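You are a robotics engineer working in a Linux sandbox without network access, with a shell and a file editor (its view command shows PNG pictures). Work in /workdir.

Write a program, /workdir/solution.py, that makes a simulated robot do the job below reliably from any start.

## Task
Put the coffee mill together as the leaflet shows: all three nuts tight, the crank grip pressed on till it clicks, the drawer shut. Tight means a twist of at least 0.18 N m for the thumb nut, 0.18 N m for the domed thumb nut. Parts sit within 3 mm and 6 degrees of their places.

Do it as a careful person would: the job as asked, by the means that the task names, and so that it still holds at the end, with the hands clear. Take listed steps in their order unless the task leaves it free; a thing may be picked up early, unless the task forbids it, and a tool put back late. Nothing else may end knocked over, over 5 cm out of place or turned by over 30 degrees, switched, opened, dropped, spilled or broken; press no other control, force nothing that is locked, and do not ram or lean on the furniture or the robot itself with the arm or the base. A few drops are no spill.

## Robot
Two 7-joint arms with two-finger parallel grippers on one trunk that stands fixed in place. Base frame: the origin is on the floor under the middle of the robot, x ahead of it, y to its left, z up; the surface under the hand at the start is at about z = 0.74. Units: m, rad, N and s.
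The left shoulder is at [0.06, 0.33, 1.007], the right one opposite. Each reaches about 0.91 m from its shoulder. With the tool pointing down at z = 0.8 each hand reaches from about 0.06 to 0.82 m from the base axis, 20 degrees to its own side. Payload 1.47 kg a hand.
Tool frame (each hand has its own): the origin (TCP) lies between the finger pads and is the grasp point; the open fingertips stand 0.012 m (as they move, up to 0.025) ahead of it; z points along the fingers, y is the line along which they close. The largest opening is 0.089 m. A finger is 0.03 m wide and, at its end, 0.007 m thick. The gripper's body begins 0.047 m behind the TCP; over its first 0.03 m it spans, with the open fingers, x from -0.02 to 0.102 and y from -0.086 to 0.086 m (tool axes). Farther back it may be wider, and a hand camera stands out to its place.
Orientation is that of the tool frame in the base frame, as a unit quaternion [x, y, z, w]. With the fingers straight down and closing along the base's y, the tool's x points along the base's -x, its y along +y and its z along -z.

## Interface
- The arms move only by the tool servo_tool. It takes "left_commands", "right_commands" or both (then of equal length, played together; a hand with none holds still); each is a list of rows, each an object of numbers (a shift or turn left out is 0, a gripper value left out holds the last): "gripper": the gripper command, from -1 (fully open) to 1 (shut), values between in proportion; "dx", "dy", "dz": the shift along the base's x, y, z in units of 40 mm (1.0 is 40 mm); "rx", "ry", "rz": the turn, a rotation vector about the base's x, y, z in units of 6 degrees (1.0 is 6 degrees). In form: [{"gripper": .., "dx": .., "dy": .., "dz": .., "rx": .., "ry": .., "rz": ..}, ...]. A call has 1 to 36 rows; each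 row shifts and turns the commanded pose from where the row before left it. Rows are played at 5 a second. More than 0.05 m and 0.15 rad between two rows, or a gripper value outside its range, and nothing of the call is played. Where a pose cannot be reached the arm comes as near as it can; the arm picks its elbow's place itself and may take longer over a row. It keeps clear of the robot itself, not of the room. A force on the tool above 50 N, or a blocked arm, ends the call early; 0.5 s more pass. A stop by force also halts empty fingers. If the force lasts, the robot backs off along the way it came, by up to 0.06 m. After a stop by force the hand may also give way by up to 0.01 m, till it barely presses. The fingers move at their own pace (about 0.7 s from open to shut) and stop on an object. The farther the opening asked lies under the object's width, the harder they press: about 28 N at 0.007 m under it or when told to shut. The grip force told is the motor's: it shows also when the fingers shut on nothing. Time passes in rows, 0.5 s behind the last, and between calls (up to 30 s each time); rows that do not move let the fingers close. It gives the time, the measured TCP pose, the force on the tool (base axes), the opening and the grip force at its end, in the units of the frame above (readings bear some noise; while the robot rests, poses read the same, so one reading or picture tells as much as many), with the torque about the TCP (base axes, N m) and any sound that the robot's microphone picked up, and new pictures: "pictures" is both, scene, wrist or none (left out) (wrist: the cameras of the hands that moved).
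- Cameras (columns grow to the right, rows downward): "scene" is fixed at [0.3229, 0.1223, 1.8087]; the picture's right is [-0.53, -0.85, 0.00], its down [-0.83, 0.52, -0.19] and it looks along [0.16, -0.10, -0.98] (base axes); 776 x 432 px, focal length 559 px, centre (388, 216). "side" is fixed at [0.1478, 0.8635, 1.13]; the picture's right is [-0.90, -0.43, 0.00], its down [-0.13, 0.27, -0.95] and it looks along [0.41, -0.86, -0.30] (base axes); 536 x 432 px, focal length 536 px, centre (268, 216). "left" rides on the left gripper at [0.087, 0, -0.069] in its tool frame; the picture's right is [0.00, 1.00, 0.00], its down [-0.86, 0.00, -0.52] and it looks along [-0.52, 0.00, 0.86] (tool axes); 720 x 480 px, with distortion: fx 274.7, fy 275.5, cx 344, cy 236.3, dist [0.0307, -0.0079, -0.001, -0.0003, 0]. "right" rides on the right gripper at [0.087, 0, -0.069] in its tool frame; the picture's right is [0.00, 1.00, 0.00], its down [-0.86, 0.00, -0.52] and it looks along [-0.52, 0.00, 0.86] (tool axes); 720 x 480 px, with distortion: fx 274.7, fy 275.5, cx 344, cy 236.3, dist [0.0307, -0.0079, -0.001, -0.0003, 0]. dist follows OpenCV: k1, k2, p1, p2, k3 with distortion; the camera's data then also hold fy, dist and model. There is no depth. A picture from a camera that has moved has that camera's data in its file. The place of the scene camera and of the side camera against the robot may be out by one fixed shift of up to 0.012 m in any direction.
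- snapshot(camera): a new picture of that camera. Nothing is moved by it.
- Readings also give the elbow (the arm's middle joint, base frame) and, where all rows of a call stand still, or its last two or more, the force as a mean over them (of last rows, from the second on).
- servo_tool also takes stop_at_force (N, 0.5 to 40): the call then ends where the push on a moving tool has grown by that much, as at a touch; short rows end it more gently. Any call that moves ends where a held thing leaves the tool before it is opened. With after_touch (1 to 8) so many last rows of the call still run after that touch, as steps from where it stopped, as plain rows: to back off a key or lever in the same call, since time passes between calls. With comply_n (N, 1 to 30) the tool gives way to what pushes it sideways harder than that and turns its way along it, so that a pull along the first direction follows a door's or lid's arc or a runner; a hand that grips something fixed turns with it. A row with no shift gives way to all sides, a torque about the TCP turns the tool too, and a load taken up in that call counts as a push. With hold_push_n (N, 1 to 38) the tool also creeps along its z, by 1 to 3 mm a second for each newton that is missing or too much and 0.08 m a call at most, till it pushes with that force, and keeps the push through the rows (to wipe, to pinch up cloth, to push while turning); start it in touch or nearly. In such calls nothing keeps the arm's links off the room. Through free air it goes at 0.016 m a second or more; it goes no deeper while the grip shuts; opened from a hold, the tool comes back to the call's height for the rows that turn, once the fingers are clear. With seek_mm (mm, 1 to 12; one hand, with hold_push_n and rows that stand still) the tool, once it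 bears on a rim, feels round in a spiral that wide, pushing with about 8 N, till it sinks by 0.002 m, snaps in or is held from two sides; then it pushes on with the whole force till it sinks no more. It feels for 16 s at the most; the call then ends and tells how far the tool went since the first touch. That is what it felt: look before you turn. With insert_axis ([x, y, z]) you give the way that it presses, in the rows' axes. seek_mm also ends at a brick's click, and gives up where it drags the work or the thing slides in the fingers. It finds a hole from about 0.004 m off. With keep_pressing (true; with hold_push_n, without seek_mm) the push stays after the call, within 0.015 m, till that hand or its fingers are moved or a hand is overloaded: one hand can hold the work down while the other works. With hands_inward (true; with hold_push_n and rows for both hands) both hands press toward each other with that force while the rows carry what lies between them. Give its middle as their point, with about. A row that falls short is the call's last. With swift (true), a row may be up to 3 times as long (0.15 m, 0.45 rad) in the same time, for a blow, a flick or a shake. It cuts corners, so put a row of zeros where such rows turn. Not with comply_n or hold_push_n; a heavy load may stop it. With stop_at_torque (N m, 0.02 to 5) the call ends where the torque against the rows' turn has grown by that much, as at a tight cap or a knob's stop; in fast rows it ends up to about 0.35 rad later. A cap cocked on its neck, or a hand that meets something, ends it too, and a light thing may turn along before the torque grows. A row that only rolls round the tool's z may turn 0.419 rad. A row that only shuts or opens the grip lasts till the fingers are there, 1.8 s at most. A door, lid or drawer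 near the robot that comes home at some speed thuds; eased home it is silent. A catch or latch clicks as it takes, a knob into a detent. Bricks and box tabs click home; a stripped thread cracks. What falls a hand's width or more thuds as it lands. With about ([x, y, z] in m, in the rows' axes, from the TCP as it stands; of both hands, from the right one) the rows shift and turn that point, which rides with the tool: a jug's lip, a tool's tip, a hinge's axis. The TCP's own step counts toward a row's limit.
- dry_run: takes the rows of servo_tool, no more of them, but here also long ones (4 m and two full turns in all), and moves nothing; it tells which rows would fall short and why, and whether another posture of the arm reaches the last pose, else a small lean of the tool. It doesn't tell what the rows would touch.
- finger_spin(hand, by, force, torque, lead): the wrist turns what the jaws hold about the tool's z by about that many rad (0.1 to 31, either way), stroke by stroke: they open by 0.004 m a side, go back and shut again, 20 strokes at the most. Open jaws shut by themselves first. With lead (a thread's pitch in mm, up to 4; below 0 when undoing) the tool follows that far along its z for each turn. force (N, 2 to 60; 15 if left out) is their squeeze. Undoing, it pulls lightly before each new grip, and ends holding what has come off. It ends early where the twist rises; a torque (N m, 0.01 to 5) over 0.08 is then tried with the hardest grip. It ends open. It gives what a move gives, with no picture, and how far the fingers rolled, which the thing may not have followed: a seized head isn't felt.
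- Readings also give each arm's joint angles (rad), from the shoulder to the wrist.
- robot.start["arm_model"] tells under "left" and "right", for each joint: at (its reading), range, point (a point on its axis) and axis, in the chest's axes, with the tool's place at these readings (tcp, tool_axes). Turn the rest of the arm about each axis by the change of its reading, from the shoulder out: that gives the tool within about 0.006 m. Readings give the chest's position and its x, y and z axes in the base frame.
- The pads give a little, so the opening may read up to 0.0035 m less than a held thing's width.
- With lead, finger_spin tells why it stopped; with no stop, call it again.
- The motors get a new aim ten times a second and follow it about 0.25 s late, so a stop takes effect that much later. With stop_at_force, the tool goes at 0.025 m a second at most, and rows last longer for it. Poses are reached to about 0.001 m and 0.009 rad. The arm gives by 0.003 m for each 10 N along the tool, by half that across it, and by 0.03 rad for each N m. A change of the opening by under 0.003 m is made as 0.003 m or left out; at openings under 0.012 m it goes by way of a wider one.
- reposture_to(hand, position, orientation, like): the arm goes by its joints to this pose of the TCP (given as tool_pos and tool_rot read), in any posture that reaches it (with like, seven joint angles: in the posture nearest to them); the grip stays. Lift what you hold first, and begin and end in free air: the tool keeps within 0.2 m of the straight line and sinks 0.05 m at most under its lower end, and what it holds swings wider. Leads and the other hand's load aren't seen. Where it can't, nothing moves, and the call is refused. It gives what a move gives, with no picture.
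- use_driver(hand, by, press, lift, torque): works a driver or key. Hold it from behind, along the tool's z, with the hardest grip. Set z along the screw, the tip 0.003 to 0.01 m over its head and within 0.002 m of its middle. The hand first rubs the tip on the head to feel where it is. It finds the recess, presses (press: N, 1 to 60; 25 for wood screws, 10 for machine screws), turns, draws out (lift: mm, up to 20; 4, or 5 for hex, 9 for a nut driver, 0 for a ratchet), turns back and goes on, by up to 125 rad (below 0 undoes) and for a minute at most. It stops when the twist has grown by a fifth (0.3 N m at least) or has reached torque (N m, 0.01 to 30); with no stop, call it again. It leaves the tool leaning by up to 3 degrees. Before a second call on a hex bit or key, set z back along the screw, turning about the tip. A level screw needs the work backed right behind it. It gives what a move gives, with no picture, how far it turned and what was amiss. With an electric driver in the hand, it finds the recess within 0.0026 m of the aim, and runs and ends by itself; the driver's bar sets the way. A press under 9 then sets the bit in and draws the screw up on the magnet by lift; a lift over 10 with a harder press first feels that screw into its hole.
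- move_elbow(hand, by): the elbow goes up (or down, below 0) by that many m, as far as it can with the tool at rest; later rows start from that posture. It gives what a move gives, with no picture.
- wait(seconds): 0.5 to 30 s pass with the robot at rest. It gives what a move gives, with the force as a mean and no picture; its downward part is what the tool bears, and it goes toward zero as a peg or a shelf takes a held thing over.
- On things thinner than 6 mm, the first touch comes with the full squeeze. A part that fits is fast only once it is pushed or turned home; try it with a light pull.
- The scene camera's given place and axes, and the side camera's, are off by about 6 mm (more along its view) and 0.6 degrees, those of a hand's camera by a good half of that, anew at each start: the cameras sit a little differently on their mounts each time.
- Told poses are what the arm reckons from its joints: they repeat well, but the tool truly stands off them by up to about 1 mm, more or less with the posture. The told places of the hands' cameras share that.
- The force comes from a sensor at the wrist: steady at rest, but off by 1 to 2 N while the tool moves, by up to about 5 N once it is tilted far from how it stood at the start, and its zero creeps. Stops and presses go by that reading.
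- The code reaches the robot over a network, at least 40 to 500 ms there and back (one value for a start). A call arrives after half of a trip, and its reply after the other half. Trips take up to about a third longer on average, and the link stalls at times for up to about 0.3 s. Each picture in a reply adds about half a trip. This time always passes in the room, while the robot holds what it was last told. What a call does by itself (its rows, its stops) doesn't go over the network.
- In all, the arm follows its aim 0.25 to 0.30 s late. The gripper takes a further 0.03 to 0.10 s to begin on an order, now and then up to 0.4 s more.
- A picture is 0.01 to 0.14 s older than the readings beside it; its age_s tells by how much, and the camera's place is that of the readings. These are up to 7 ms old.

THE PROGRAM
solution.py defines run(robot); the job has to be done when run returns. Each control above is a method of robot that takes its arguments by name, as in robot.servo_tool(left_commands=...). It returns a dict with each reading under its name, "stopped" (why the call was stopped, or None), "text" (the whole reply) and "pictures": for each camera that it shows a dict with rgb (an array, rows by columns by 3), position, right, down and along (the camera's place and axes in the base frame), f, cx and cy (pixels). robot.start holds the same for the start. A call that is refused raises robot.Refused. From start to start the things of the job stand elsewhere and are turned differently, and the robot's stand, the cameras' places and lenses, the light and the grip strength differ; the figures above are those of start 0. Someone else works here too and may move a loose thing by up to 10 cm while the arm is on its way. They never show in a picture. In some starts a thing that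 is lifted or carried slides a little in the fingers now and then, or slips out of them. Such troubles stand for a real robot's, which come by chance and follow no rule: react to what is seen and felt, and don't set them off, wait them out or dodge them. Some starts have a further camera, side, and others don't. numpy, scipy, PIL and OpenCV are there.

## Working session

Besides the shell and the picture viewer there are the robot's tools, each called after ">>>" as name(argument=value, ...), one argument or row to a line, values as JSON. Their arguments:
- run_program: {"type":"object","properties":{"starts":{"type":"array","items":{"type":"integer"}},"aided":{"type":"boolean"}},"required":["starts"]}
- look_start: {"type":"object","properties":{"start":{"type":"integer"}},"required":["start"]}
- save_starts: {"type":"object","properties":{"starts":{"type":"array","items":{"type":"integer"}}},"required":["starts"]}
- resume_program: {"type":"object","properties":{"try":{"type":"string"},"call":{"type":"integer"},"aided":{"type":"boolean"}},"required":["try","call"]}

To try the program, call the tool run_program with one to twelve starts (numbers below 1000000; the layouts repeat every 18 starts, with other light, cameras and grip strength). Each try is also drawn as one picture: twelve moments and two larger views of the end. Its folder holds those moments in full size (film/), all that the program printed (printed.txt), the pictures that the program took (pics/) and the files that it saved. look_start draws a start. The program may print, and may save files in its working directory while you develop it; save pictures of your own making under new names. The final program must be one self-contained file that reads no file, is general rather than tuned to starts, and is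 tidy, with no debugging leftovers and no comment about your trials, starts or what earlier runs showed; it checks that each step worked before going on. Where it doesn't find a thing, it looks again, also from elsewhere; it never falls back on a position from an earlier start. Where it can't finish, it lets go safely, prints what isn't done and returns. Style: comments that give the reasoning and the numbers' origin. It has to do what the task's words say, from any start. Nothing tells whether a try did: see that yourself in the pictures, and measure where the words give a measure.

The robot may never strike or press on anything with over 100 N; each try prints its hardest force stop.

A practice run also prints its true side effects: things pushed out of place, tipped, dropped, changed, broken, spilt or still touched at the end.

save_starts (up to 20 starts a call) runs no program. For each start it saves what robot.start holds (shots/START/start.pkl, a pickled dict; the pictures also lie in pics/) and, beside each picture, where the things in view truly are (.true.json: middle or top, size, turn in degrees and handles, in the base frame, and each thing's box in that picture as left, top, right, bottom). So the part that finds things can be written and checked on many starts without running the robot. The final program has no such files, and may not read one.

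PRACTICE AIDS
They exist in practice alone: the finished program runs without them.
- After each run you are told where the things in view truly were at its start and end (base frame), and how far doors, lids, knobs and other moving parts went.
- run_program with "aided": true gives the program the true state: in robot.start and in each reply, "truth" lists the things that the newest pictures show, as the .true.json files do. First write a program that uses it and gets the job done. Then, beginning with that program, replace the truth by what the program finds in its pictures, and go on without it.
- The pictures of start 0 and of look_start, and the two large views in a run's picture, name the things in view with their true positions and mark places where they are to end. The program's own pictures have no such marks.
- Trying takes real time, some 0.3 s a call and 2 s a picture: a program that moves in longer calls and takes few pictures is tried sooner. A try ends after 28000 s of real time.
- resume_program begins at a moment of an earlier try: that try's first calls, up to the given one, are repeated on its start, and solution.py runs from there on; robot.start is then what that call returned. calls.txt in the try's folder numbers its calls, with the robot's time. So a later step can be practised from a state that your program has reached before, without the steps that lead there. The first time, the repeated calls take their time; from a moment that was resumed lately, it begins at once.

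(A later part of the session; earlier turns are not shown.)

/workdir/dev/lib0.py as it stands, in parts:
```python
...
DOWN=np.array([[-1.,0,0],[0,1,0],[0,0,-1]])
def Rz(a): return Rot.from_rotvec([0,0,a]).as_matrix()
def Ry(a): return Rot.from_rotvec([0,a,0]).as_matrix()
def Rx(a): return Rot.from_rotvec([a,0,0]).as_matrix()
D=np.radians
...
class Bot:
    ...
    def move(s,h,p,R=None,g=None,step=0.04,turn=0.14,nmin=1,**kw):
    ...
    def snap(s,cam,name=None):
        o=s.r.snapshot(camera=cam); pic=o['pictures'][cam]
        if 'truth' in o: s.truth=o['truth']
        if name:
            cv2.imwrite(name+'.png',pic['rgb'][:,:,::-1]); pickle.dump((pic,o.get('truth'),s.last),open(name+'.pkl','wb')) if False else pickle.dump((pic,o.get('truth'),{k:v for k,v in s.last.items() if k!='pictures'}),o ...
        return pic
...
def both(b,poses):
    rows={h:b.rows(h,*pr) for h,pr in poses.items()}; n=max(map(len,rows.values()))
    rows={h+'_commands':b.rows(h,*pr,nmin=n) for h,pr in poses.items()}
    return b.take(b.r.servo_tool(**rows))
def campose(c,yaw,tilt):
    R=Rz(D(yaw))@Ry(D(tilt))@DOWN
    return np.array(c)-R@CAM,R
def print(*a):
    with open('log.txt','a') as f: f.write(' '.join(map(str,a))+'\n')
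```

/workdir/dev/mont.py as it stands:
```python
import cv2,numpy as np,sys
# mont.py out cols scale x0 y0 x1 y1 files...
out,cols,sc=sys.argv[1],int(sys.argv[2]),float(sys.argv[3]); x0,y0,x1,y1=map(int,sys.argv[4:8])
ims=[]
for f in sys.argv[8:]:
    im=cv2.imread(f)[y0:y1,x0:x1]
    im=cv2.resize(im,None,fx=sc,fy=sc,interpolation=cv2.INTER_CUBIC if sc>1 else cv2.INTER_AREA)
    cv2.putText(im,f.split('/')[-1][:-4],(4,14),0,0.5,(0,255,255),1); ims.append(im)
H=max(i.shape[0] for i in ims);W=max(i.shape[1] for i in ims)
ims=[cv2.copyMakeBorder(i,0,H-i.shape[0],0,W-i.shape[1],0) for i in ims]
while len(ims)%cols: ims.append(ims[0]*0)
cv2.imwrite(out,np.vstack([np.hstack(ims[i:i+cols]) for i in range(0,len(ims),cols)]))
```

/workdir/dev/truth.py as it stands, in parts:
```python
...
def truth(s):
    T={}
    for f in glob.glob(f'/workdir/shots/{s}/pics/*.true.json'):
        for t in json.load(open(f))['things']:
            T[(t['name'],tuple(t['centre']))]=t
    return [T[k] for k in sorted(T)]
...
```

>>> run_program(
  starts=[3,5,6,7,8,9,10,11,12,13,16,17],
  aided=true,
)

```text
start 3: the program ran to its end; ended at 63 s after 67 calls; force stops 0; side effects: none; picture: runs/007_start3/film.png
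truly, at the start (base frame, m): coffee mill body middle [0.604, 0.097, 0.791], turned 167.0 degrees; burr spindle middle [0.464, -0.033, 0.808], turned -80.0 degrees; ring burr middle [0.577, -0.044, 0.76], turned 65.0 degrees; red hopper middle [0.541, -0.295, 0.772], turned -96.0 degrees; white bush middle [0.5, 0.443, 0.754], turned 64.0 degrees; thrust washer middle [0.575, -0.168, 0.752], turned -96.0 degrees; crank middle [0.454, -0.279, 0.764], turned -96.0 degrees; grounds drawer middle [0.625, 0.41, 0.772], turned -70.0 degrees; thumb nut middle [0.507, 0.385, 0.756], turned -12.0 degrees; thumb nut middle [0.575, 0.282, 0.756], turned -13.0 degrees; domed thumb nut middle [0.508, -0.16, 0.759], turned -100.0 degrees; crank grip middle [0.446, -0.192, 0.765], turned -10.0 degrees; grey drying board middle [0.522, -0.203, 0.748], turned -96.0 degrees
truly, at the end (base frame, m): coffee mill body middle [0.604, 0.097, 0.791], turned 167.0 degrees; burr spindle middle [0.464, -0.033, 0.808], turned -80.0 degrees; ring burr middle [0.577, -0.044, 0.76], turned 65.0 degrees; red hopper middle [0.541, -0.295, 0.772], turned -96.0 degrees; white bush middle [0.5, 0.443, 0.754], turned 64.0 degrees; thrust washer middle [0.575, -0.168, 0.752], turned -96.0 degrees; crank middle [0.454, -0.279, 0.764], turned -96.0 degrees; grounds drawer middle [0.625, 0.41, 0.772], turned -70.0 degrees; thumb nut middle [0.507, 0.385, 0.756], turned -12.0 degrees; thumb nut middle [0.575, 0.282, 0.756], turned -13.0 degrees; domed thumb nut middle [0.508, -0.16, 0.759], turned -100.0 degrees; crank grip middle [0.446, -0.192, 0.765], turned -10.0 degrees; grey drying board middle [0.566, 0.366, 0.744], turned -79.0 degrees; grey drying board middle [0.522, -0.203, 0.748], turned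 -96.0 degrees; red napkin middle [0.708, -0.471, 0.761], its own corners [[0.713, -0.452, 0.741], [0.804, -0.495, 0.742], [0.772, -0.39, 0.741], [0.607, -0.434, 0.741]], 33% lying open

start 5: the program ran to its end; ended at 70 s after 67 calls; force stops 0; side effects: none; picture: runs/007_start5/film.png
truly, at the start (base frame, m): coffee mill body middle [0.633, 0.224, 0.791], turned 47.0 degrees; burr spindle middle [0.464, 0.092, 0.8], turned -126.0 degrees; ring burr middle [0.658, 0.07, 0.756], turned 158.0 degrees; red hopper middle [0.589, -0.174, 0.772], turned -86.0 degrees; white bush middle [0.468, 0.368, 0.75], turned 59.0 degrees; thrust washer middle [0.556, 0.002, 0.752], turned 9.0 degrees; crank middle [0.5, -0.172, 0.764], turned -86.0 degrees; grounds drawer middle [0.521, 0.496, 0.772], turned -109.0 degrees; thumb nut middle [0.638, 0.528, 0.756], turned -110.0 degrees; thumb nut middle [0.682, 0.385, 0.752], turned -95.0 degrees; domed thumb nut middle [0.451, -0.143, 0.752], turned 176.0 degrees; crank grip middle [0.478, -0.036, 0.765], turned 28.0 degrees; grey drying board middle [0.554, -0.086, 0.748], turned -86.0 degrees; grey drying board middle [0.572, 0.453, 0.744], turned -91.0 degrees
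truly, at the end (base frame, m): coffee mill body middle [0.633, 0.224, 0.791], turned 47.0 degrees; burr spindle middle [0.464, 0.092, 0.8], turned -126.0 degrees; ring burr middle [0.658, 0.07, 0.756], turned 158.0 degrees; red hopper middle [0.589, -0.174, 0.772], turned -86.0 degrees; white bush middle [0.468, 0.368, 0.75], turned 59.0 degrees; thrust washer middle [0.556, 0.002, 0.752], turned 9.0 degrees; crank middle [0.5, -0.172, 0.764], turned -86.0 degrees; grounds drawer middle [0.521, 0.496, 0.772], turned -109.0 degrees; thumb nut middle [0.638, 0.528, 0.756], turned -110.0 degrees; thumb nut middle [0.682, 0.385, 0.752], turned -95.0 degrees; domed thumb nut middle [0.451, -0.143, 0.752], turned 176.0 degrees; crank grip middle [0.478, -0.036, 0.765], turned 28.0 degrees; grey drying board middle [0.572, 0.453, 0.744], turned -91.0 degrees; red napkin middle [0.708, -0.371, 0.761], its own corners [[0.713, -0.352, 0.741], [0.804, -0.395, 0.742], [0.771, -0.29, 0.741], [0.607, -0.334, 0.741]], 33% lying open; grey drying board middle [0.554, -0.086, 0.748], turned -86.0 degrees

start 6: the program ran to its end; ended at 81 s after 67 calls; force stops 0; side effects: none; picture: runs/007_start6/film.png
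truly, at the start (base frame, m): coffee mill body middle [0.718, 0.201, 0.791], turned 15.0 degrees; burr spindle middle [0.608, 0.127, 0.754], turned 132.0 degrees; ring burr middle [0.753, 0.027, 0.757], turned -159.0 degrees; red hopper middle [0.668, -0.175, 0.772], turned -90.0 degrees; white bush middle [0.55, 0.439, 0.749], turned -93.0 degrees; thrust washer middle [0.653, -0.054, 0.752], turned 87.0 degrees; crank middle [0.519, -0.043, 0.754], turned 119.0 degrees; grounds drawer middle [0.743, 0.53, 0.772], turned -131.0 degrees; thumb nut middle [0.583, 0.375, 0.756], turned 20.0 degrees; thumb nut middle [0.691, 0.405, 0.756], turned -177.0 degrees; domed thumb nut middle [0.552, -0.143, 0.759], turned 25.0 degrees; crank grip middle [0.752, -0.063, 0.757], turned 164.0 degrees; grey drying board middle [0.64, -0.085, 0.748], turned -90.0 degrees
truly, at the end (base frame, m): coffee mill body middle [0.718, 0.201, 0.791], turned 15.0 degrees; burr spindle middle [0.608, 0.127, 0.754], turned 132.0 degrees; ring burr middle [0.753, 0.027, 0.757], turned -159.0 degrees; red hopper middle [0.668, -0.175, 0.772], turned -90.0 degrees; white bush middle [0.55, 0.439, 0.749], turned -93.0 degrees; thrust washer middle [0.653, -0.054, 0.752], turned 87.0 degrees; crank middle [0.519, -0.043, 0.754], turned 119.0 degrees; grounds drawer middle [0.743, 0.53, 0.772], turned -131.0 degrees; thumb nut middle [0.583, 0.375, 0.756], turned 20.0 degrees; thumb nut middle [0.691, 0.405, 0.756], turned -177.0 degrees; domed thumb nut middle [0.552, -0.143, 0.759], turned 25.0 degrees; crank grip middle [0.752, -0.063, 0.757], turned 164.0 degrees; grey drying board middle [0.663, 0.442, 0.744], turned -88.0 degrees; grey drying board middle [0.64, -0.085, 0.748], turned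 -90.0 degrees

start 7: the program ran to its end; ended at 74 s after 67 calls; force stops 0; side effects: none; picture: runs/007_start7/film.png
truly, at the start (base frame, m): coffee mill body middle [0.655, 0.114, 0.791], turned 167.0 degrees; burr spindle middle [0.535, -0.065, 0.809], turned -90.0 degrees; ring burr middle [0.699, -0.064, 0.757], turned 63.0 degrees; red hopper middle [0.618, -0.275, 0.772], turned -90.0 degrees; white bush middle [0.514, 0.36, 0.754], turned -140.0 degrees; thrust washer middle [0.64, -0.145, 0.752], turned -90.0 degrees; crank middle [0.685, -0.129, 0.76], turned 6.0 degrees; grounds drawer middle [0.656, 0.425, 0.772], turned 46.0 degrees; thumb nut middle [0.599, 0.238, 0.756], turned 74.0 degrees; thumb nut middle [0.551, 0.385, 0.756], turned -74.0 degrees; domed thumb nut middle [0.483, -0.194, 0.752], turned 153.0 degrees; crank grip middle [0.513, -0.137, 0.765], turned 57.0 degrees; grey drying board middle [0.59, -0.185, 0.748], turned -90.0 degrees
truly, at the end (base frame, m): coffee mill body middle [0.655, 0.114, 0.791], turned 167.0 degrees; burr spindle middle [0.535, -0.065, 0.809], turned -90.0 degrees; ring burr middle [0.699, -0.064, 0.757], turned 63.0 degrees; red hopper middle [0.618, -0.275, 0.772], turned -90.0 degrees; white bush middle [0.514, 0.36, 0.754], turned -140.0 degrees; thrust washer middle [0.64, -0.145, 0.752], turned -90.0 degrees; crank middle [0.685, -0.129, 0.76], turned 6.0 degrees; grounds drawer middle [0.656, 0.425, 0.772], turned 46.0 degrees; thumb nut middle [0.599, 0.238, 0.756], turned 74.0 degrees; thumb nut middle [0.551, 0.385, 0.756], turned -74.0 degrees; domed thumb nut middle [0.483, -0.194, 0.752], turned 153.0 degrees; crank grip middle [0.513, -0.137, 0.765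], turned 57.0 degrees; grey drying board middle [0.61, 0.336, 0.744], turned -80.0 degrees; grey drying board middle [0.59, -0.185, 0.748], turned -90.0 degrees; red napkin middle [0.758, -0.472, 0.761], its own corners [[0.763, -0.452, 0.741], [0.854, -0.496, 0.742], [0.821, -0.39, 0.741], [0.657, -0.434, 0.741]], 33% lying open

start 8: the program ran to its end; ended at 102 s after 67 calls; force stops 0; side effects: none; picture: runs/007_start8/film.png
truly, at the start (base frame, m): coffee mill body middle [0.532, 0.112, 0.791], turned 39.0 degrees; burr spindle middle [0.367, -0.004, 0.754], turned -120.0 degrees; ring burr middle [0.589, -0.055, 0.759], turned 70.0 degrees; red hopper middle [0.518, -0.275, 0.772], turned -90.0 degrees; white bush middle [0.421, 0.291, 0.754], turned 174.0 degrees; thrust washer middle [0.487, -0.143, 0.752], turned 130.0 degrees; crank middle [0.43, -0.267, 0.764], turned -90.0 degrees; grounds drawer middle [0.571, 0.43, 0.772], turned -173.0 degrees; thumb nut middle [0.496, 0.28, 0.756], turned 98.0 degrees; thumb nut middle [0.414, 0.356, 0.756], turned -125.0 degrees; domed thumb nut middle [0.402, -0.099, 0.759], turned -172.0 degrees; crank grip middle [0.378, -0.235, 0.757], turned -30.0 degrees; grey drying board middle [0.507, 0.352, 0.744], turned -98.0 degrees; grey drying board middle [0.49, -0.185, 0.748], turned -90.0 degrees; coffee mill leaflet middle [0.802, 0.038, 0.873], turned -94.0 degrees
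truly, at the end (base frame, m): coffee mill body middle [0.532, 0.112, 0.791], turned 39.0 degrees; burr spindle middle [0.367, -0.004, 0.754], turned -120.0 degrees; ring burr middle [0.589, -0.055, 0.759], turned 70.0 degrees; red hopper middle [0.518, -0.275, 0.772], turned -90.0 degrees; white bush middle [0.421, 0.291, 0.754], turned 174.0 degrees; thrust washer middle [0.487, -0.143, 0.752], turned 130.0 degrees; crank middle [0.43, -0.267, 0.764], turned -90.0 degrees; grounds drawer middle [0.571, 0.43, 0.772], turned -173.0 degrees; thumb nut middle [0.496, 0.28, 0.756], turned 98.0 degrees; thumb nut middle [0.414, 0.356, 0.756], turned -125.0 degrees; domed thumb nut middle [0.402, -0.099, 0.759], turned -172.0 degrees; crank grip middle [0.378, -0.235, 0.757], turned -30.0 degrees; grey drying board middle [0.507, 0.352, 0.744], turned -98.0 degrees; grey drying board middle [0.49, -0.185, 0.748], turned -90.0 degrees; red napkin middle [0.658, -0.471, 0.761], its own corners [[0.663, -0.452, 0.741], [0.754, -0.495, 0.742], [0.722, -0.39, 0.741], [0.557, -0.434, 0.741]], 33% lying open

start 9: the program ran to its end; ended at 81 s after 67 calls; force stops 0; side effects: none; picture: runs/007_start9/film.png
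truly, at the start (base frame, m): coffee mill body middle [0.546, 0.199, 0.791], turned -89.0 degrees; burr spindle middle [0.389, 0.068, 0.8], turned 18.0 degrees; ring burr middle [0.611, 0.048, 0.758], turned 160.0 degrees; red hopper middle [0.537, -0.174, 0.772], turned -90.0 degrees; white bush middle [0.493, 0.33, 0.749], turned -11.0 degrees; thrust washer middle [0.493, -0.077, 0.752], turned 87.0 degrees; crank middle [0.497, 0.017, 0.757], turned 95.0 degrees; grounds drawer middle [0.624, 0.527, 0.772], turned -151.0 degrees; thumb nut middle [0.63, 0.344, 0.751], turned 76.0 degrees; thumb nut middle [0.577, 0.404, 0.756], turned 111.0 degrees; domed thumb nut middle [0.37, -0.055, 0.751], turned -135.0 degrees; crank grip middle [0.594, -0.071, 0.765], turned -7.0 degrees; grey drying board middle [0.508, -0.084, 0.748], turned -90.0 degrees; grey drying board middle [0.535, 0.445, 0.744], turned -94.0 degrees
truly, at the end (base frame, m): coffee mill body middle [0.546, 0.199, 0.791], turned -89.0 degrees; burr spindle middle [0.389, 0.068, 0.8], turned 18.0 degrees; ring burr middle [0.611, 0.048, 0.758], turned 160.0 degrees; red hopper middle [0.537, -0.174, 0.772], turned -90.0 degrees; white bush middle [0.493, 0.33, 0.749], turned -11.0 degrees; thrust washer middle [0.493, -0.077, 0.752], turned 87.0 degrees; crank middle [0.497, 0.017, 0.757], turned 95.0 degrees; grounds drawer middle [0.624, 0.527, 0.772], turned -151.0 degrees; thumb nut middle [0.63, 0.344, 0.751], turned 76.0 degrees; thumb nut middle [0.577, 0.404, 0.756], turned 111.0 degrees; domed thumb nut middle [0.37, -0.055, 0.751], turned -135.0 degrees; crank grip middle [0.594, -0.071, 0.765], turned -7.0 degrees; grey drying board middle [0.535, 0.445, 0.744], turned -94.0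 degrees; red napkin middle [0.658, -0.371, 0.761], its own corners [[0.663, -0.352, 0.741], [0.754, -0.395, 0.742], [0.721, -0.29, 0.741], [0.557, -0.334, 0.741]], 33% lying open; grey drying board middle [0.508, -0.084, 0.748], turned -90.0 degrees

start 10: the program ran to its end; ended at 66 s after 67 calls; force stops 0; side effects: none; picture: runs/007_start10/film.png
truly, at the start (base frame, m): coffee mill body middle [0.553, 0.067, 0.791], turned -103.0 degrees; burr spindle middle [0.435, -0.115, 0.809], turned -90.0 degrees; ring burr middle [0.604, -0.074, 0.756], turned 28.0 degrees; red hopper middle [0.518, -0.325, 0.772], turned -90.0 degrees; white bush middle [0.516, 0.278, 0.754], turned -176.0 degrees; thrust washer middle [0.609, -0.205, 0.744], turned -86.0 degrees; crank middle [0.396, -0.254, 0.759], turned -58.0 degrees; grounds drawer middle [0.477, 0.379, 0.772], turned 87.0 degrees; thumb nut middle [0.46, 0.172, 0.752], turned 174.0 degrees; thumb nut middle [0.433, 0.249, 0.756], turned -11.0 degrees; domed thumb nut middle [0.539, -0.189, 0.759], turned -66.0 degrees; crank grip middle [0.398, -0.162, 0.765], turned -80.0 degrees; grey drying board middle [0.52, 0.29, 0.744], turned -90.0 degrees; grey drying board middle [0.49, -0.235, 0.748], turned -90.0 degrees; coffee mill leaflet middle [0.795, -0.006, 0.873], turned -87.0 degrees
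truly, at the end (base frame, m): coffee mill body middle [0.553, 0.067, 0.791], turned -103.0 degrees; burr spindle middle [0.435, -0.115, 0.809], turned -90.0 degrees; ring burr middle [0.604, -0.074, 0.756], turned 28.0 degrees; red hopper middle [0.518, -0.325, 0.772], turned -90.0 degrees; white bush middle [0.516, 0.278, 0.754], turned -176.0 degrees; thrust washer middle [0.609, -0.205, 0.744], turned -86.0 degrees; crank middle [0.396, -0.254, 0.759], turned -58.0 degrees; grounds drawer middle [0.477, 0.379, 0.772], turned 87.0 degrees; thumb nut middle [0.46, 0.172, 0.752], turned 174.0 degrees; thumb nut middle [0.433, 0.249, 0.756], turned -11.0 degrees; domed thumb nut middle [0.539, -0.189, 0.759], turned -66.0 degrees; crank grip middle [0.398, -0.162, 0.765], turned -80.0 degrees; grey drying board middle [0.52, 0.29, 0.744], turned -90.0 degrees; grey drying board middle [0.49, -0.235, 0.748], turned -90.0 degrees; red napkin middle [0.658, -0.521, 0.761], its own corners [[0.663, -0.502, 0.741], [0.754, -0.545, 0.742], [0.722, -0.44, 0.741], [0.557, -0.484, 0.741]], 33% lying open

start 11: the program ran to its end; ended at 87 s after 67 calls; force stops 0; side effects: none; picture: runs/007_start11/film.png
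truly, at the start (base frame, m): coffee mill body middle [0.635, 0.144, 0.791], turned 96.0 degrees; burr spindle middle [0.492, 0.028, 0.808], turned 180.0 degrees; ring burr middle [0.598, 0.003, 0.76], turned -26.0 degrees; red hopper middle [0.568, -0.225, 0.772], turned -90.0 degrees; white bush middle [0.527, 0.464, 0.754], turned -24.0 degrees; thrust washer middle [0.458, -0.047, 0.752], turned -110.0 degrees; crank middle [0.59, -0.118, 0.757], turned 176.0 degrees; grounds drawer middle [0.643, 0.489, 0.771], turned -122.0 degrees; thumb nut middle [0.485, 0.403, 0.756], turned -124.0 degrees; thumb nut middle [0.553, 0.303, 0.756], turned -143.0 degrees; domed thumb nut middle [0.45, -0.206, 0.759], turned 66.0 degrees; crank grip middle [0.505, -0.128, 0.765], turned 19.0 degrees; grey drying board middle [0.54, -0.135, 0.748], turned -90.0 degrees; grey drying board middle [0.566, 0.388, 0.744], turned -98.0 degrees
truly, at the end (base frame, m): coffee mill body middle [0.635, 0.144, 0.791], turned 96.0 degrees; burr spindle middle [0.492, 0.028, 0.808], turned 180.0 degrees; ring burr middle [0.598, 0.003, 0.76], turned -26.0 degrees; red hopper middle [0.568, -0.225, 0.772], turned -90.0 degrees; white bush middle [0.527, 0.464, 0.754], turned -24.0 degrees; thrust washer middle [0.458, -0.047, 0.752], turned -110.0 degrees; crank middle [0.59, -0.118, 0.757], turned 176.0 degrees; grounds drawer middle [0.643, 0.489, 0.771], turned -122.0 degrees; thumb nut middle [0.485, 0.403, 0.756], turned -124.0 degrees; thumb nut middle [0.553, 0.303, 0.756], turned -143.0 degrees; domed thumb nut middle [0.45, -0.206, 0.759], turned 66.0 degrees; crank grip middle [0.505, -0.128, 0.765], turned 19.0 degrees; grey drying board middle [0.566, 0.388, 0.744],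 turned -98.0 degrees; grey drying board middle [0.54, -0.135, 0.748], turned -90.0 degrees; red napkin middle [0.708, -0.421, 0.761], its own corners [[0.713, -0.402, 0.741], [0.804, -0.445, 0.742], [0.771, -0.34, 0.741], [0.607, -0.384, 0.741]], 33% lying open

start 12: the program ran to its end; ended at 77 s after 67 calls; force stops 0; side effects: none; picture: runs/007_start12/film.png
truly, at the start (base frame, m): coffee mill body middle [0.591, 0.102, 0.791], turned 98.0 degrees; burr spindle middle [0.469, 0.023, 0.754], turned 26.0 degrees; ring burr middle [0.631, -0.026, 0.76], turned -177.0 degrees; red hopper middle [0.596, -0.272, 0.772], turned -88.0 degrees; white bush middle [0.51, 0.418, 0.754], turned 82.0 degrees; thrust washer middle [0.566, -0.103, 0.752], turned 118.0 degrees; crank middle [0.652, -0.12, 0.757], turned -5.0 degrees; grounds drawer middle [0.662, 0.405, 0.772], turned -21.0 degrees; thumb nut middle [0.449, 0.3, 0.752], turned 93.0 degrees; thumb nut middle [0.669, 0.241, 0.748], turned -125.0 degrees; domed thumb nut middle [0.429, -0.211, 0.751], turned 51.0 degrees; crank grip middle [0.424, -0.113, 0.757], turned 120.0 degrees; grey drying board middle [0.564, -0.183, 0.748], turned -88.0 degrees
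truly, at the end (base frame, m): coffee mill body middle [0.591, 0.102, 0.791], turned 98.0 degrees; burr spindle middle [0.469, 0.023, 0.754], turned 26.0 degrees; ring burr middle [0.631, -0.026, 0.76], turned -177.0 degrees; red hopper middle [0.596, -0.272, 0.772], turned -88.0 degrees; white bush middle [0.51, 0.418, 0.754], turned 82.0 degrees; thrust washer middle [0.566, -0.103, 0.752], turned 118.0 degrees; crank middle [0.652, -0.12, 0.757], turned -5.0 degrees; grounds drawer middle [0.662, 0.405, 0.772], turned -21.0 degrees; thumb nut middle [0.449, 0.3, 0.752], turned 93.0 degrees; thumb nut middle [0.669, 0.241, 0.748], turned -125.0 degrees; domed thumb nut middle [0.429, -0.211, 0.751], turned 51.0 degrees; crank grip middle [0.424, -0.113, 0.757], turned 120.0 degrees; grey drying board middle [0.567, 0.34, 0.744], turned -94.0 degrees; grey drying board middle [0.564, -0.183, 0.748], turned -88.0 degrees; red napkin middle [0.708, -0.471, 0.761], its own corners [[0.713, -0.452, 0.741], [0.804, -0.495, 0.742], [0.772, -0.39, 0.741], [0.607, -0.434, 0.741]], 33% lying open

start 13: the program ran to its end; ended at 77 s after 67 calls; force stops 0; side effects: none; picture: runs/007_start13/film.png
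truly, at the start (base frame, m): coffee mill body middle [0.581, 0.172, 0.791], turned 29.0 degrees; burr spindle middle [0.438, 0.016, 0.808], turned 28.0 degrees; ring burr middle [0.509, 0.021, 0.76], turned 132.0 degrees; red hopper middle [0.51, -0.233, 0.772], turned -93.0 degrees; white bush middle [0.449, 0.346, 0.754], turned 39.0 degrees; thrust washer middle [0.572, -0.092, 0.752], turned 45.0 degrees; crank middle [0.383, -0.201, 0.759], turned 22.0 degrees; grounds drawer middle [0.572, 0.443, 0.772], turned -48.0 degrees; thumb nut middle [0.423, 0.396, 0.751], turned -165.0 degrees; thumb nut middle [0.462, 0.478, 0.756], turned -111.0 degrees; domed thumb nut middle [0.416, -0.1, 0.759], turned 160.0 degrees; crank grip middle [0.48, -0.073, 0.765], turned 131.0 degrees; grey drying board middle [0.487, -0.142, 0.748], turned -93.0 degrees
truly, at the end (base frame, m): coffee mill body middle [0.581, 0.172, 0.791], turned 29.0 degrees; burr spindle middle [0.438, 0.016, 0.808], turned 28.0 degrees; ring burr middle [0.509, 0.021, 0.76], turned 132.0 degrees; red hopper middle [0.51, -0.233, 0.772], turned -93.0 degrees; white bush middle [0.449, 0.346, 0.754], turned 39.0 degrees; thrust washer middle [0.572, -0.092, 0.752], turned 45.0 degrees; crank middle [0.383, -0.201, 0.759], turned 22.0 degrees; grounds drawer middle [0.572, 0.443, 0.772], turned -48.0 degrees; thumb nut middle [0.423, 0.396, 0.751], turned -165.0 degrees; thumb nut middle [0.462, 0.478, 0.756], turned -111.0 degrees; domed thumb nut middle [0.416, -0.1, 0.759], turned 160.0 degrees; crank grip middle [0.48, -0.073, 0.765], turned 131.0 degrees; grey drying board middle [0.53, 0.4, 0.744], turned -98.0 degrees; grey drying board middle [0.487, -0.142, 0.748], turned -93.0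 degrees; red napkin middle [0.658, -0.421, 0.761], its own corners [[0.663, -0.402, 0.741], [0.754, -0.445, 0.742], [0.721, -0.34, 0.741], [0.557, -0.384, 0.741]], 33% lying open

start 16: the program ran to its end; ended at 73 s after 67 calls; force stops 0; side effects: none; picture: runs/007_start16/film.png
truly, at the start (base frame, m): coffee mill body middle [0.685, 0.053, 0.791], turned 110.0 degrees; burr spindle middle [0.546, -0.082, 0.808], turned 13.0 degrees; ring burr middle [0.698, -0.126, 0.757], turned -162.0 degrees; red hopper middle [0.618, -0.325, 0.772], turned -90.0 degrees; white bush middle [0.66, 0.247, 0.754], turned -153.0 degrees; thrust washer middle [0.64, -0.195, 0.752], turned -90.0 degrees; crank middle [0.508, -0.26, 0.757], turned 70.0 degrees; grounds drawer middle [0.691, 0.362, 0.772], turned 24.0 degrees; thumb nut middle [0.546, 0.169, 0.752], turned 6.0 degrees; thumb nut middle [0.563, 0.346, 0.756], turned -153.0 degrees; domed thumb nut middle [0.574, -0.184, 0.759], turned 129.0 degrees; crank grip middle [0.778, -0.195, 0.755], turned -93.0 degrees; grey drying board middle [0.609, 0.286, 0.744], turned -87.0 degrees
truly, at the end (base frame, m): coffee mill body middle [0.685, 0.053, 0.791], turned 110.0 degrees; burr spindle middle [0.546, -0.082, 0.808], turned 13.0 degrees; ring burr middle [0.698, -0.126, 0.757], turned -162.0 degrees; red hopper middle [0.618, -0.325, 0.772], turned -90.0 degrees; white bush middle [0.66, 0.247, 0.754], turned -153.0 degrees; thrust washer middle [0.64, -0.195, 0.752], turned -90.0 degrees; crank middle [0.508, -0.26, 0.757], turned 70.0 degrees; grounds drawer middle [0.691, 0.362, 0.772], turned 24.0 degrees; thumb nut middle [0.546, 0.169, 0.752], turned 6.0 degrees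; thumb nut middle [0.563, 0.346, 0.756], turned -153.0 degrees; domed thumb nut middle [0.574, -0.184, 0.759], turned 129.0 degrees; crank grip middle [0.778, -0.195, 0.755], turned -93.0 degrees; grey drying board middle [0.609, 0.286, 0.744], turned -87.0 degrees; grey drying board middle [0.59, -0.235, 0.748], turned -90.0 degrees

start 17: the program ran to its end; ended at 89 s after 67 calls; force stops 0; side effects: none; picture: runs/007_start17/film.png
truly, at the start (base frame, m): coffee mill body middle [0.666, 0.217, 0.791], turned 23.0 degrees; burr spindle middle [0.485, 0.035, 0.809], turned -90.0 degrees; ring burr middle [0.596, 0.066, 0.76], turned 46.0 degrees; red hopper middle [0.568, -0.175, 0.772], turned -90.0 degrees; white bush middle [0.677, 0.415, 0.75], turned 102.0 degrees; thrust washer middle [0.595, -0.068, 0.752], turned -69.0 degrees; crank middle [0.423, -0.131, 0.749], turned -89.0 degrees; grounds drawer middle [0.527, 0.549, 0.771], turned -89.0 degrees; thumb nut middle [0.508, 0.436, 0.756], turned -172.0 degrees; thumb nut middle [0.691, 0.356, 0.752], turned -87.0 degrees; domed thumb nut middle [0.469, -0.053, 0.759], turned -160.0 degrees; crank grip middle [0.535, -0.045, 0.765], turned -90.0 degrees; grey drying board middle [0.54, -0.085, 0.748], turned -90.0 degrees; red napkin middle [0.708, -0.371, 0.761], its own corners [[0.713, -0.352, 0.741], [0.804, -0.395, 0.742], [0.771, -0.29, 0.741], [0.607, -0.334, 0.741]], 33% lying open
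truly, at the end (base frame, m): coffee mill body middle [0.666, 0.217, 0.791], turned 23.0 degrees; burr spindle middle [0.485, 0.035, 0.809], turned -90.0 degrees; ring burr middle [0.596, 0.066, 0.76], turned 46.0 degrees; red hopper middle [0.568, -0.175, 0.772], turned -90.0 degrees; white bush middle [0.677, 0.415, 0.75], turned 102.0 degrees; thrust washer middle [0.595, -0.068, 0.752], turned -69.0 degrees; crank middle [0.423, -0.131, 0.749], turned -89.0 degrees; grounds drawer middle [0.527, 0.549, 0.771], turned -89.0 degrees; thumb nut middle [0.508, 0.436, 0.756], turned -172.0 degrees; thumb nut middle [0.691, 0.356, 0.752], turned -87.0 degrees; domed thumb nut middle [0.469, -0.053, 0.759], turned -160.0 degrees; crank grip middle [0.535, -0.045, 0.765], turned -90.0 degrees; grey drying board middle [0.574, 0.438, 0.744], turned -89.0 degrees; red napkin middle [0.708, -0.371, 0.761], its own corners [[0.713, -0.352, 0.741], [0.804, -0.395, 0.742], [0.771, -0.29, 0.741], [0.607, -0.334, 0.741]], 33% lying open; grey drying board middle [0.54, -0.085, 0.748], turned -90.0 degrees
```

```bash
cd /workdir; tail -qn1 runs/007*/log.txt | tr '\n' ' '
```

```text
67.11081314086914 76.29745674133301 73.2920970916748 71.48792004585266 72.95229411125183 79.23620653152466 64.26495814323425 70.37014961242676 73.27892684936523 72.57366704940796 85.1874520778656 75.92182612419128 
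```

```bash
cd /workdir
cd runs/007_start6; python3 ../../dev/mont.py ../../view/a.png 4 0.53 0 0 720 480 s?_right.png s?_left.png; head -22 log.txt | cut -c1-150
```

```text
right [0.88, 0.014, -0.517, 1.957, 0.007, 1.175, -2.786] [0.5063, -0.1593, 0.9911]
left [1.585, -0.775, -1.29, 2.016, -0.747, 1.438, -2.62] [0.5068, 0.3596, 0.9909]
right [0.59, 0.71, -0.435, 1.134, 0.387, 1.881, -2.946] [0.5392, -0.1202, 0.9464]
left [2.409, -0.909, -1.892, 1.33, -0.604, 1.96, -2.656] [0.5396, 0.3197, 0.9462]
right [0.794, 0.173, -0.97, 1.878, 0.161, 1.168, -1.805] [0.5602, -0.3873, 0.9805]
left [1.794, -0.559, -2.004, 1.587, -0.518, 1.332, -1.714] [0.56, 0.5873, 0.9813]
right [0.899, -0.019, -0.424, 2.304, -0.578, 0.421, 0.918] [0.5412, -0.1009, 0.9459]
left [0.536, -0.239, -0.552, 2.553, -0.344, 0.262, 0.236] [0.5404, 0.3205, 0.9457]
right [0.661, 0.485, -0.476, 1.342, 0.22, 1.361, 0.154] [0.6325, -0.1436, 1.0019]
left [0.48, 0.419, -0.689, 1.491, 0.274, 1.332, -0.265] [0.6329, 0.3638, 1.0012]
right to [ 0.6325 -0.1436  1.0019] err [ 0.4 -0.6 -1.2] [-0.3 -0.  -0.2] F [0.2, 0.0, -0.1] T [0.0, 0.02, 0.0] w 0.0888 t 18.8
right to [ 0.6383 -0.225   0.8804] err [-0.1  1.2 -0.1] [0.1 0.4 0.3] F [0.2, 0.3, 0.4] T [-0.05, 0.02, -0.01] w 0.0888 t 20.5
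right to [ 0.6797 -0.1552  0.906 ] err [ 0.1 -1.3  0.1] [ 0.1 -0.4  0. ] F [-0.2, 0.1, 0.0] T [-0.01, -0.04, 0.0] w 0.0888 t 22.7
right to [ 0.5966 -0.2177  0.906 ] err [ 0.7 -0.3  0.1] [-0.1  0.1 -0.3] F [0.2, 0.1, 0.0] T [0.0, 0.03, -0.01] w 0.0888 t 26.0
right to [ 0.5402 -0.1232  0.906 ] err [-1.  -0.2 -0.5] [-0.1  0.1 -0. ] F [0.1, -0.1, 0.1] T [0.03, 0.02, -0.01] w 0.0888 t 28.2
right to [ 0.7284 -0.1162  0.8804] err [1.2 0.1 1. ] [ 0.2 -0.3  0.3] F [0.1, 0.1, 0.3] T [-0.01, -0.01, -0.01] w 0.0888 t 30.6
right to [ 0.7613 -0.042   0.906 ] err [-13.3 -29.1  -9.2] [ 6.9 -3.3  0. ] F [-0.1, -0.1, -0.1] T [0.01, -0.02, -0.01] w 0.0888 t 32.8
right to [ 0.6331 -0.1086  0.8804] err [ 1.2  0.6 -0. ] [-0.1  0.  -0.2] F [0.5, -0.1, 0.4] T [-0.02, 0.05, 0.01] w 0.0888 t 35.5
right to [ 0.6609 -0.0324  0.906 ] err [-0.7 -1.4  0. ] [0.4 0.  0.1] F [0.2, -0.1, -0.1] T [0.02, 0.03, 0.0] w 0.0888 t 37.7
right to [ 0.5772 -0.1076  0.906 ] err [-0.9  0.6  0.5] [-0.3 -0.4  0.4] F [0.3, 0.2, -0.1] T [-0.01, 0.04, 0.0] w 0.0888 t 40.2
right to [ 0.5036 -0.0259  0.906 ] err [ 0.8 -0.2 -0.6] [-0.2 -0.1 -0.2] F [0.2, -0.2, 0.1] T [0.04, 0.02, 0.0] w 0.0888 t 41.8
right to [ 0.7353 -0.0284  0.8804] err [0.4 1.2 0.5] [ 0.5 -0.2  0.1] F [0.3, -0.4, 0.0] T [0.04, 0.04, 0.02] w 0.0888 t 45.0
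```

View /workdir/view/a.png

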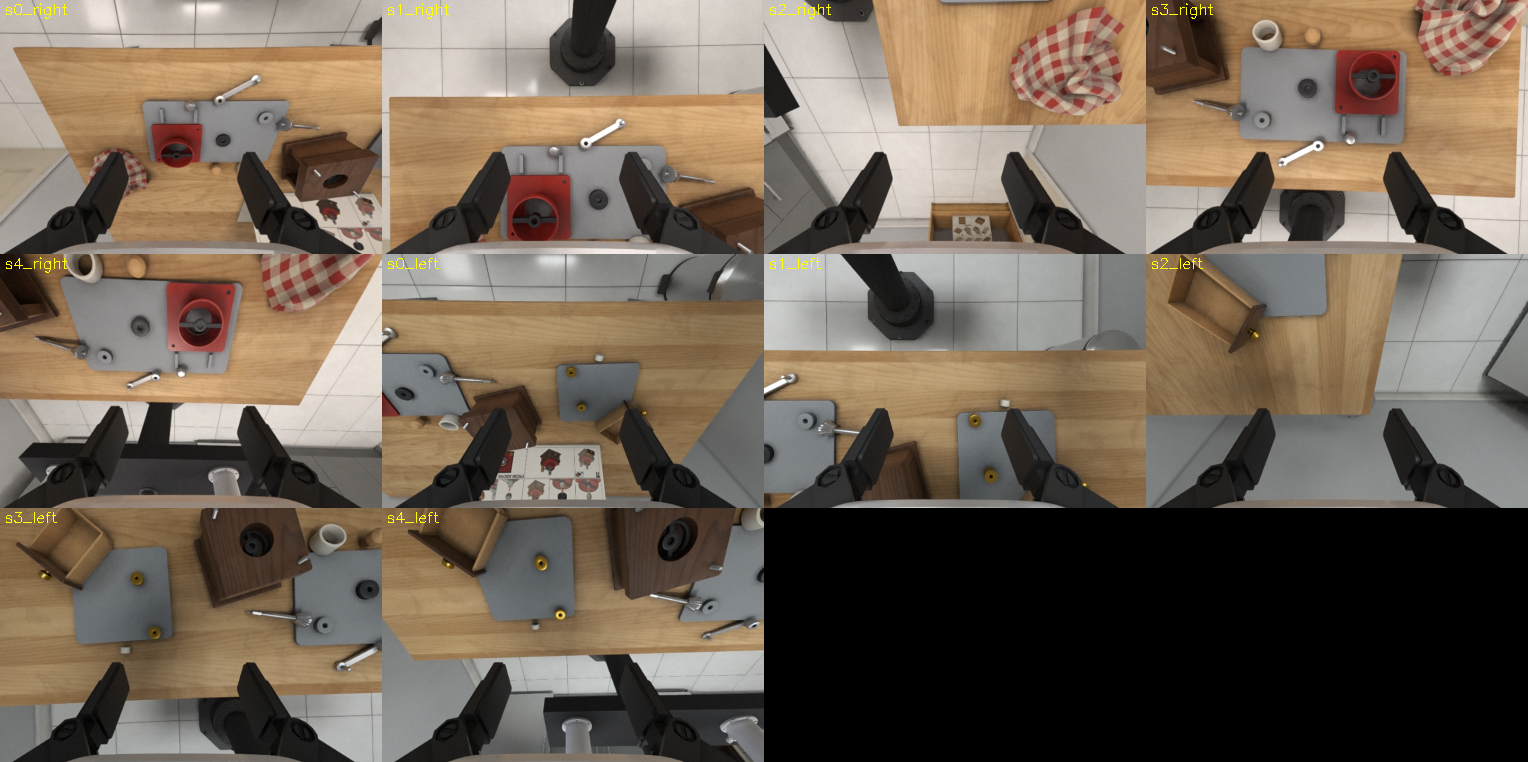

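```bash
cd /workdir; python3 - <<'E'
import cv2,numpy as np,glob
out=[]
for r,h in(('007_start6','right'),('007_start6','left'),('006_start0','left')):
    ims=np.array([cv2.imread(f) for f in sorted(glob.glob(f'runs/{r}/s?_{h}.png'))])
    m=np.median(ims,0)/255.
    out.append(cv2.resize((m[270:480,90:600]**0.5*255).astype(np.uint8),None,fx=3,fy=3,interpolation=cv2.INTER_CUBIC))
cv2.imwrite('view/a.png',np.vstack(out[:2]))
E
cat > dev/e1.py <<'E'
def run(robot):
    b=Bot(robot)
    # right hand as a model for the left camera, and the reverse
    tc=np.array([0.45,0.0,0.92])
    k=0
    for j,(x,yr,yl,z,yaw,tilt) in enumerate([(0.42,-0.16,0.36,1.06,0,0),(0.50,-0.12,0.32,1.05,0,31),(0.58,-0.10,0.32,1.05,178,31),(0.72,-0.14,0.36,1.07,178,0)]):
        both(b,{'right':campose([x,yr,z],-yaw,tilt),'left':campose([x,yl,z],yaw,tilt)})
        for h in('right','left'): b.snap(h,f's{j}_{h}')
    both(b,{'right':(np.array([0.4,-0.2,1.0]),Rz(D(-90))@DOWN),'left':(np.array([0.4,0.3,1.0]),Rz(D(90))@DOWN)})
    R=Rz(D(-90))@Ry(D(-59))@DOWN
    both(b,{'right':(np.array([0.4,-0.2,1.0]),Rz(D(-90))@DOWN),'left':(np.array([0.4,0.3,1.0]),Rz(D(0))@DOWN)})
    R=Rz(D(90))@Ry(D(59))@Rz(D(180))@DOWN
    R=Rx(D(-90))@DOWN
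    b.move('left',[0.36,0.12,0.98],R)
    for yaw in (0,-90):
        b.move('right',[0.42,-0.05,0.97],Rz(D(yaw-2))@DOWN)
        for g in (-1,0,0.6,1):
            b.move('right',[0.42,-0.05,0.97],Rz(D(yaw-2))@DOWN,g=g,nmin=5); b.snap('left',f'f{k}'); b.snap('right',f'g{k}'); k+=1
E
cat dev/lib0.py dev/e1.py > solution.py
```

```text
(no output)
```

>>> run_program(
  starts=[14],
)

```text
start 14: the program ran to its end; ended at 40 s after 41 calls; force stops 0; side effects: none; picture: runs/008_start14/film.png
truly, at the start (base frame, m): coffee mill body middle [0.635, 0.095, 0.791], turned -80.0 degrees; burr spindle middle [0.485, -0.065, 0.809], turned -90.0 degrees; ring burr middle [0.585, -0.06, 0.76], turned -90.0 degrees; red hopper middle [0.568, -0.275, 0.772], turned -90.0 degrees; white bush middle [0.512, 0.378, 0.754], turned -91.0 degrees; thrust washer middle [0.59, -0.145, 0.752], turned -90.0 degrees; crank middle [0.634, -0.152, 0.758], turned -141.0 degrees; grounds drawer middle [0.615, 0.406, 0.772], turned 96.0 degrees; thumb nut middle [0.561, 0.317, 0.756], turned -168.0 degrees; thumb nut middle [0.627, 0.225, 0.752], turned 173.0 degrees; domed thumb nut middle [0.433, -0.132, 0.752], turned -92.0 degrees; crank grip middle [0.506, -0.172, 0.765], turned -108.0 degrees; grey drying board middle [0.559, 0.344, 0.744], turned -93.0 degrees; grey drying board middle [0.54, -0.185, 0.748], turned -90.0 degrees
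truly, at the end (base frame, m): coffee mill body middle [0.635, 0.095, 0.791], turned -80.0 degrees; burr spindle middle [0.485, -0.065, 0.809], turned -90.0 degrees; ring burr middle [0.585, -0.06, 0.76], turned -90.0 degrees; red hopper middle [0.568, -0.275, 0.772], turned -90.0 degrees; white bush middle [0.512, 0.378, 0.754], turned -91.0 degrees; thrust washer middle [0.59, -0.145, 0.752], turned -90.0 degrees; crank middle [0.634, -0.152, 0.758], turned -141.0 degrees; grounds drawer middle [0.615, 0.406, 0.772], turned 96.0 degrees; thumb nut middle [0.561, 0.317, 0.756], turned -168.0 degrees; thumb nut middle [0.627, 0.225, 0.752], turned 173.0 degrees; domed thumb nut middle [0.433, -0.132, 0.752], turned -92.0 degrees; crank grip middle [0.506, -0.172, 0.765], turned -108.0 degrees; grey drying board middle [0.54, -0.185, 0.748], turned -90.0 degrees; grey drying board middle [0.559, 0.344, 0.744], turned -93.0 degrees
```

```bash
cd /workdir/runs/008_start14; python3 ../../dev/mont.py ../../view/b.png 3 0.75 0 0 720 480 f0.png f2.png f3.png f4.png f6.png f7.png; cut -c1-150 log.txt
```

```text
left to [0.36 0.12 0.98] err [ 40.2 174.1  20.6] [89.5  2.7  2.2] F [0.0, 0.0, -0.3] T [0.01, 0.0, 0.0] w 0.0887 t 17.8
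right to [ 0.42 -0.05  0.97] err [0.5 0.9 0.7] [-0.6 -0.2  0.1] F [-0.1, -0.1, 0.0] T [0.01, -0.02, -0.01] w 0.0887 t 20.8
right to [ 0.42 -0.05  0.97] err [ 0.  -0.5  0.5] [ 0.1 -0.  -0.1] F [-0.1, 0.0, 0.1] T [0.0, -0.01, 0.0] w 0.0887 t 22.4
right to [ 0.42 -0.05  0.97] err [ 0.  -0.2 -0.6] [ 0.1 -0.1 -0.1] F [0.0, -0.1, 0.0] T [0.01, 0.0, 0.01] w 0.0447 t 24.6
right to [ 0.42 -0.05  0.97] err [ 0.2  0.  -0.6] [ 0.1 -0.1 -0.1] F [-0.2, 0.0, -0.1] T [-0.01, -0.02, 0.0] w 0.0177 t 26.6
right to [ 0.42 -0.05  0.97] err [0.3 0.3 0.6] [-0.3  0.2 -0.1] F [-0.1, -0.1, -0.1] T [0.01, -0.03, 0.0] w 0.0 t 28.6
right to [ 0.42 -0.05  0.97] err [ 0.3  0.  -1.1] [ 0.2 -0.1  0.1] F [-0.1, 0.1, -0.1] T [-0.01, -0.01, 0.0] w 0.0 t 31.7
right to [ 0.42 -0.05  0.97] err [0.4 0.2 0.2] [ 0.2 -0.1  0.1] F [-0.1, 0.0, -0.1] T [-0.01, 0.0, 0.0] w 0.0887 t 34.0
right to [ 0.42 -0.05  0.97] err [-0.4  0.1  0. ] [-0.2 -0.2  0.1] F [-0.1, 0.0, 0.0] T [0.01, -0.02, 0.0] w 0.0444 t 36.1
right to [ 0.42 -0.05  0.97] err [-0.4  0.1  0. ] [-0.2 -0.2  0.1] F [-0.2, 0.1, -0.1] T [-0.01, -0.02, 0.0] w 0.0171 t 38.1
right to [ 0.42 -0.05  0.97] err [ 0.3 -0.1  0.3] [0.  0.2 0.1] F [0.0, 0.0, 0.0] T [-0.01, 0.0, 0.0] w 0.0 t 40.1
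```

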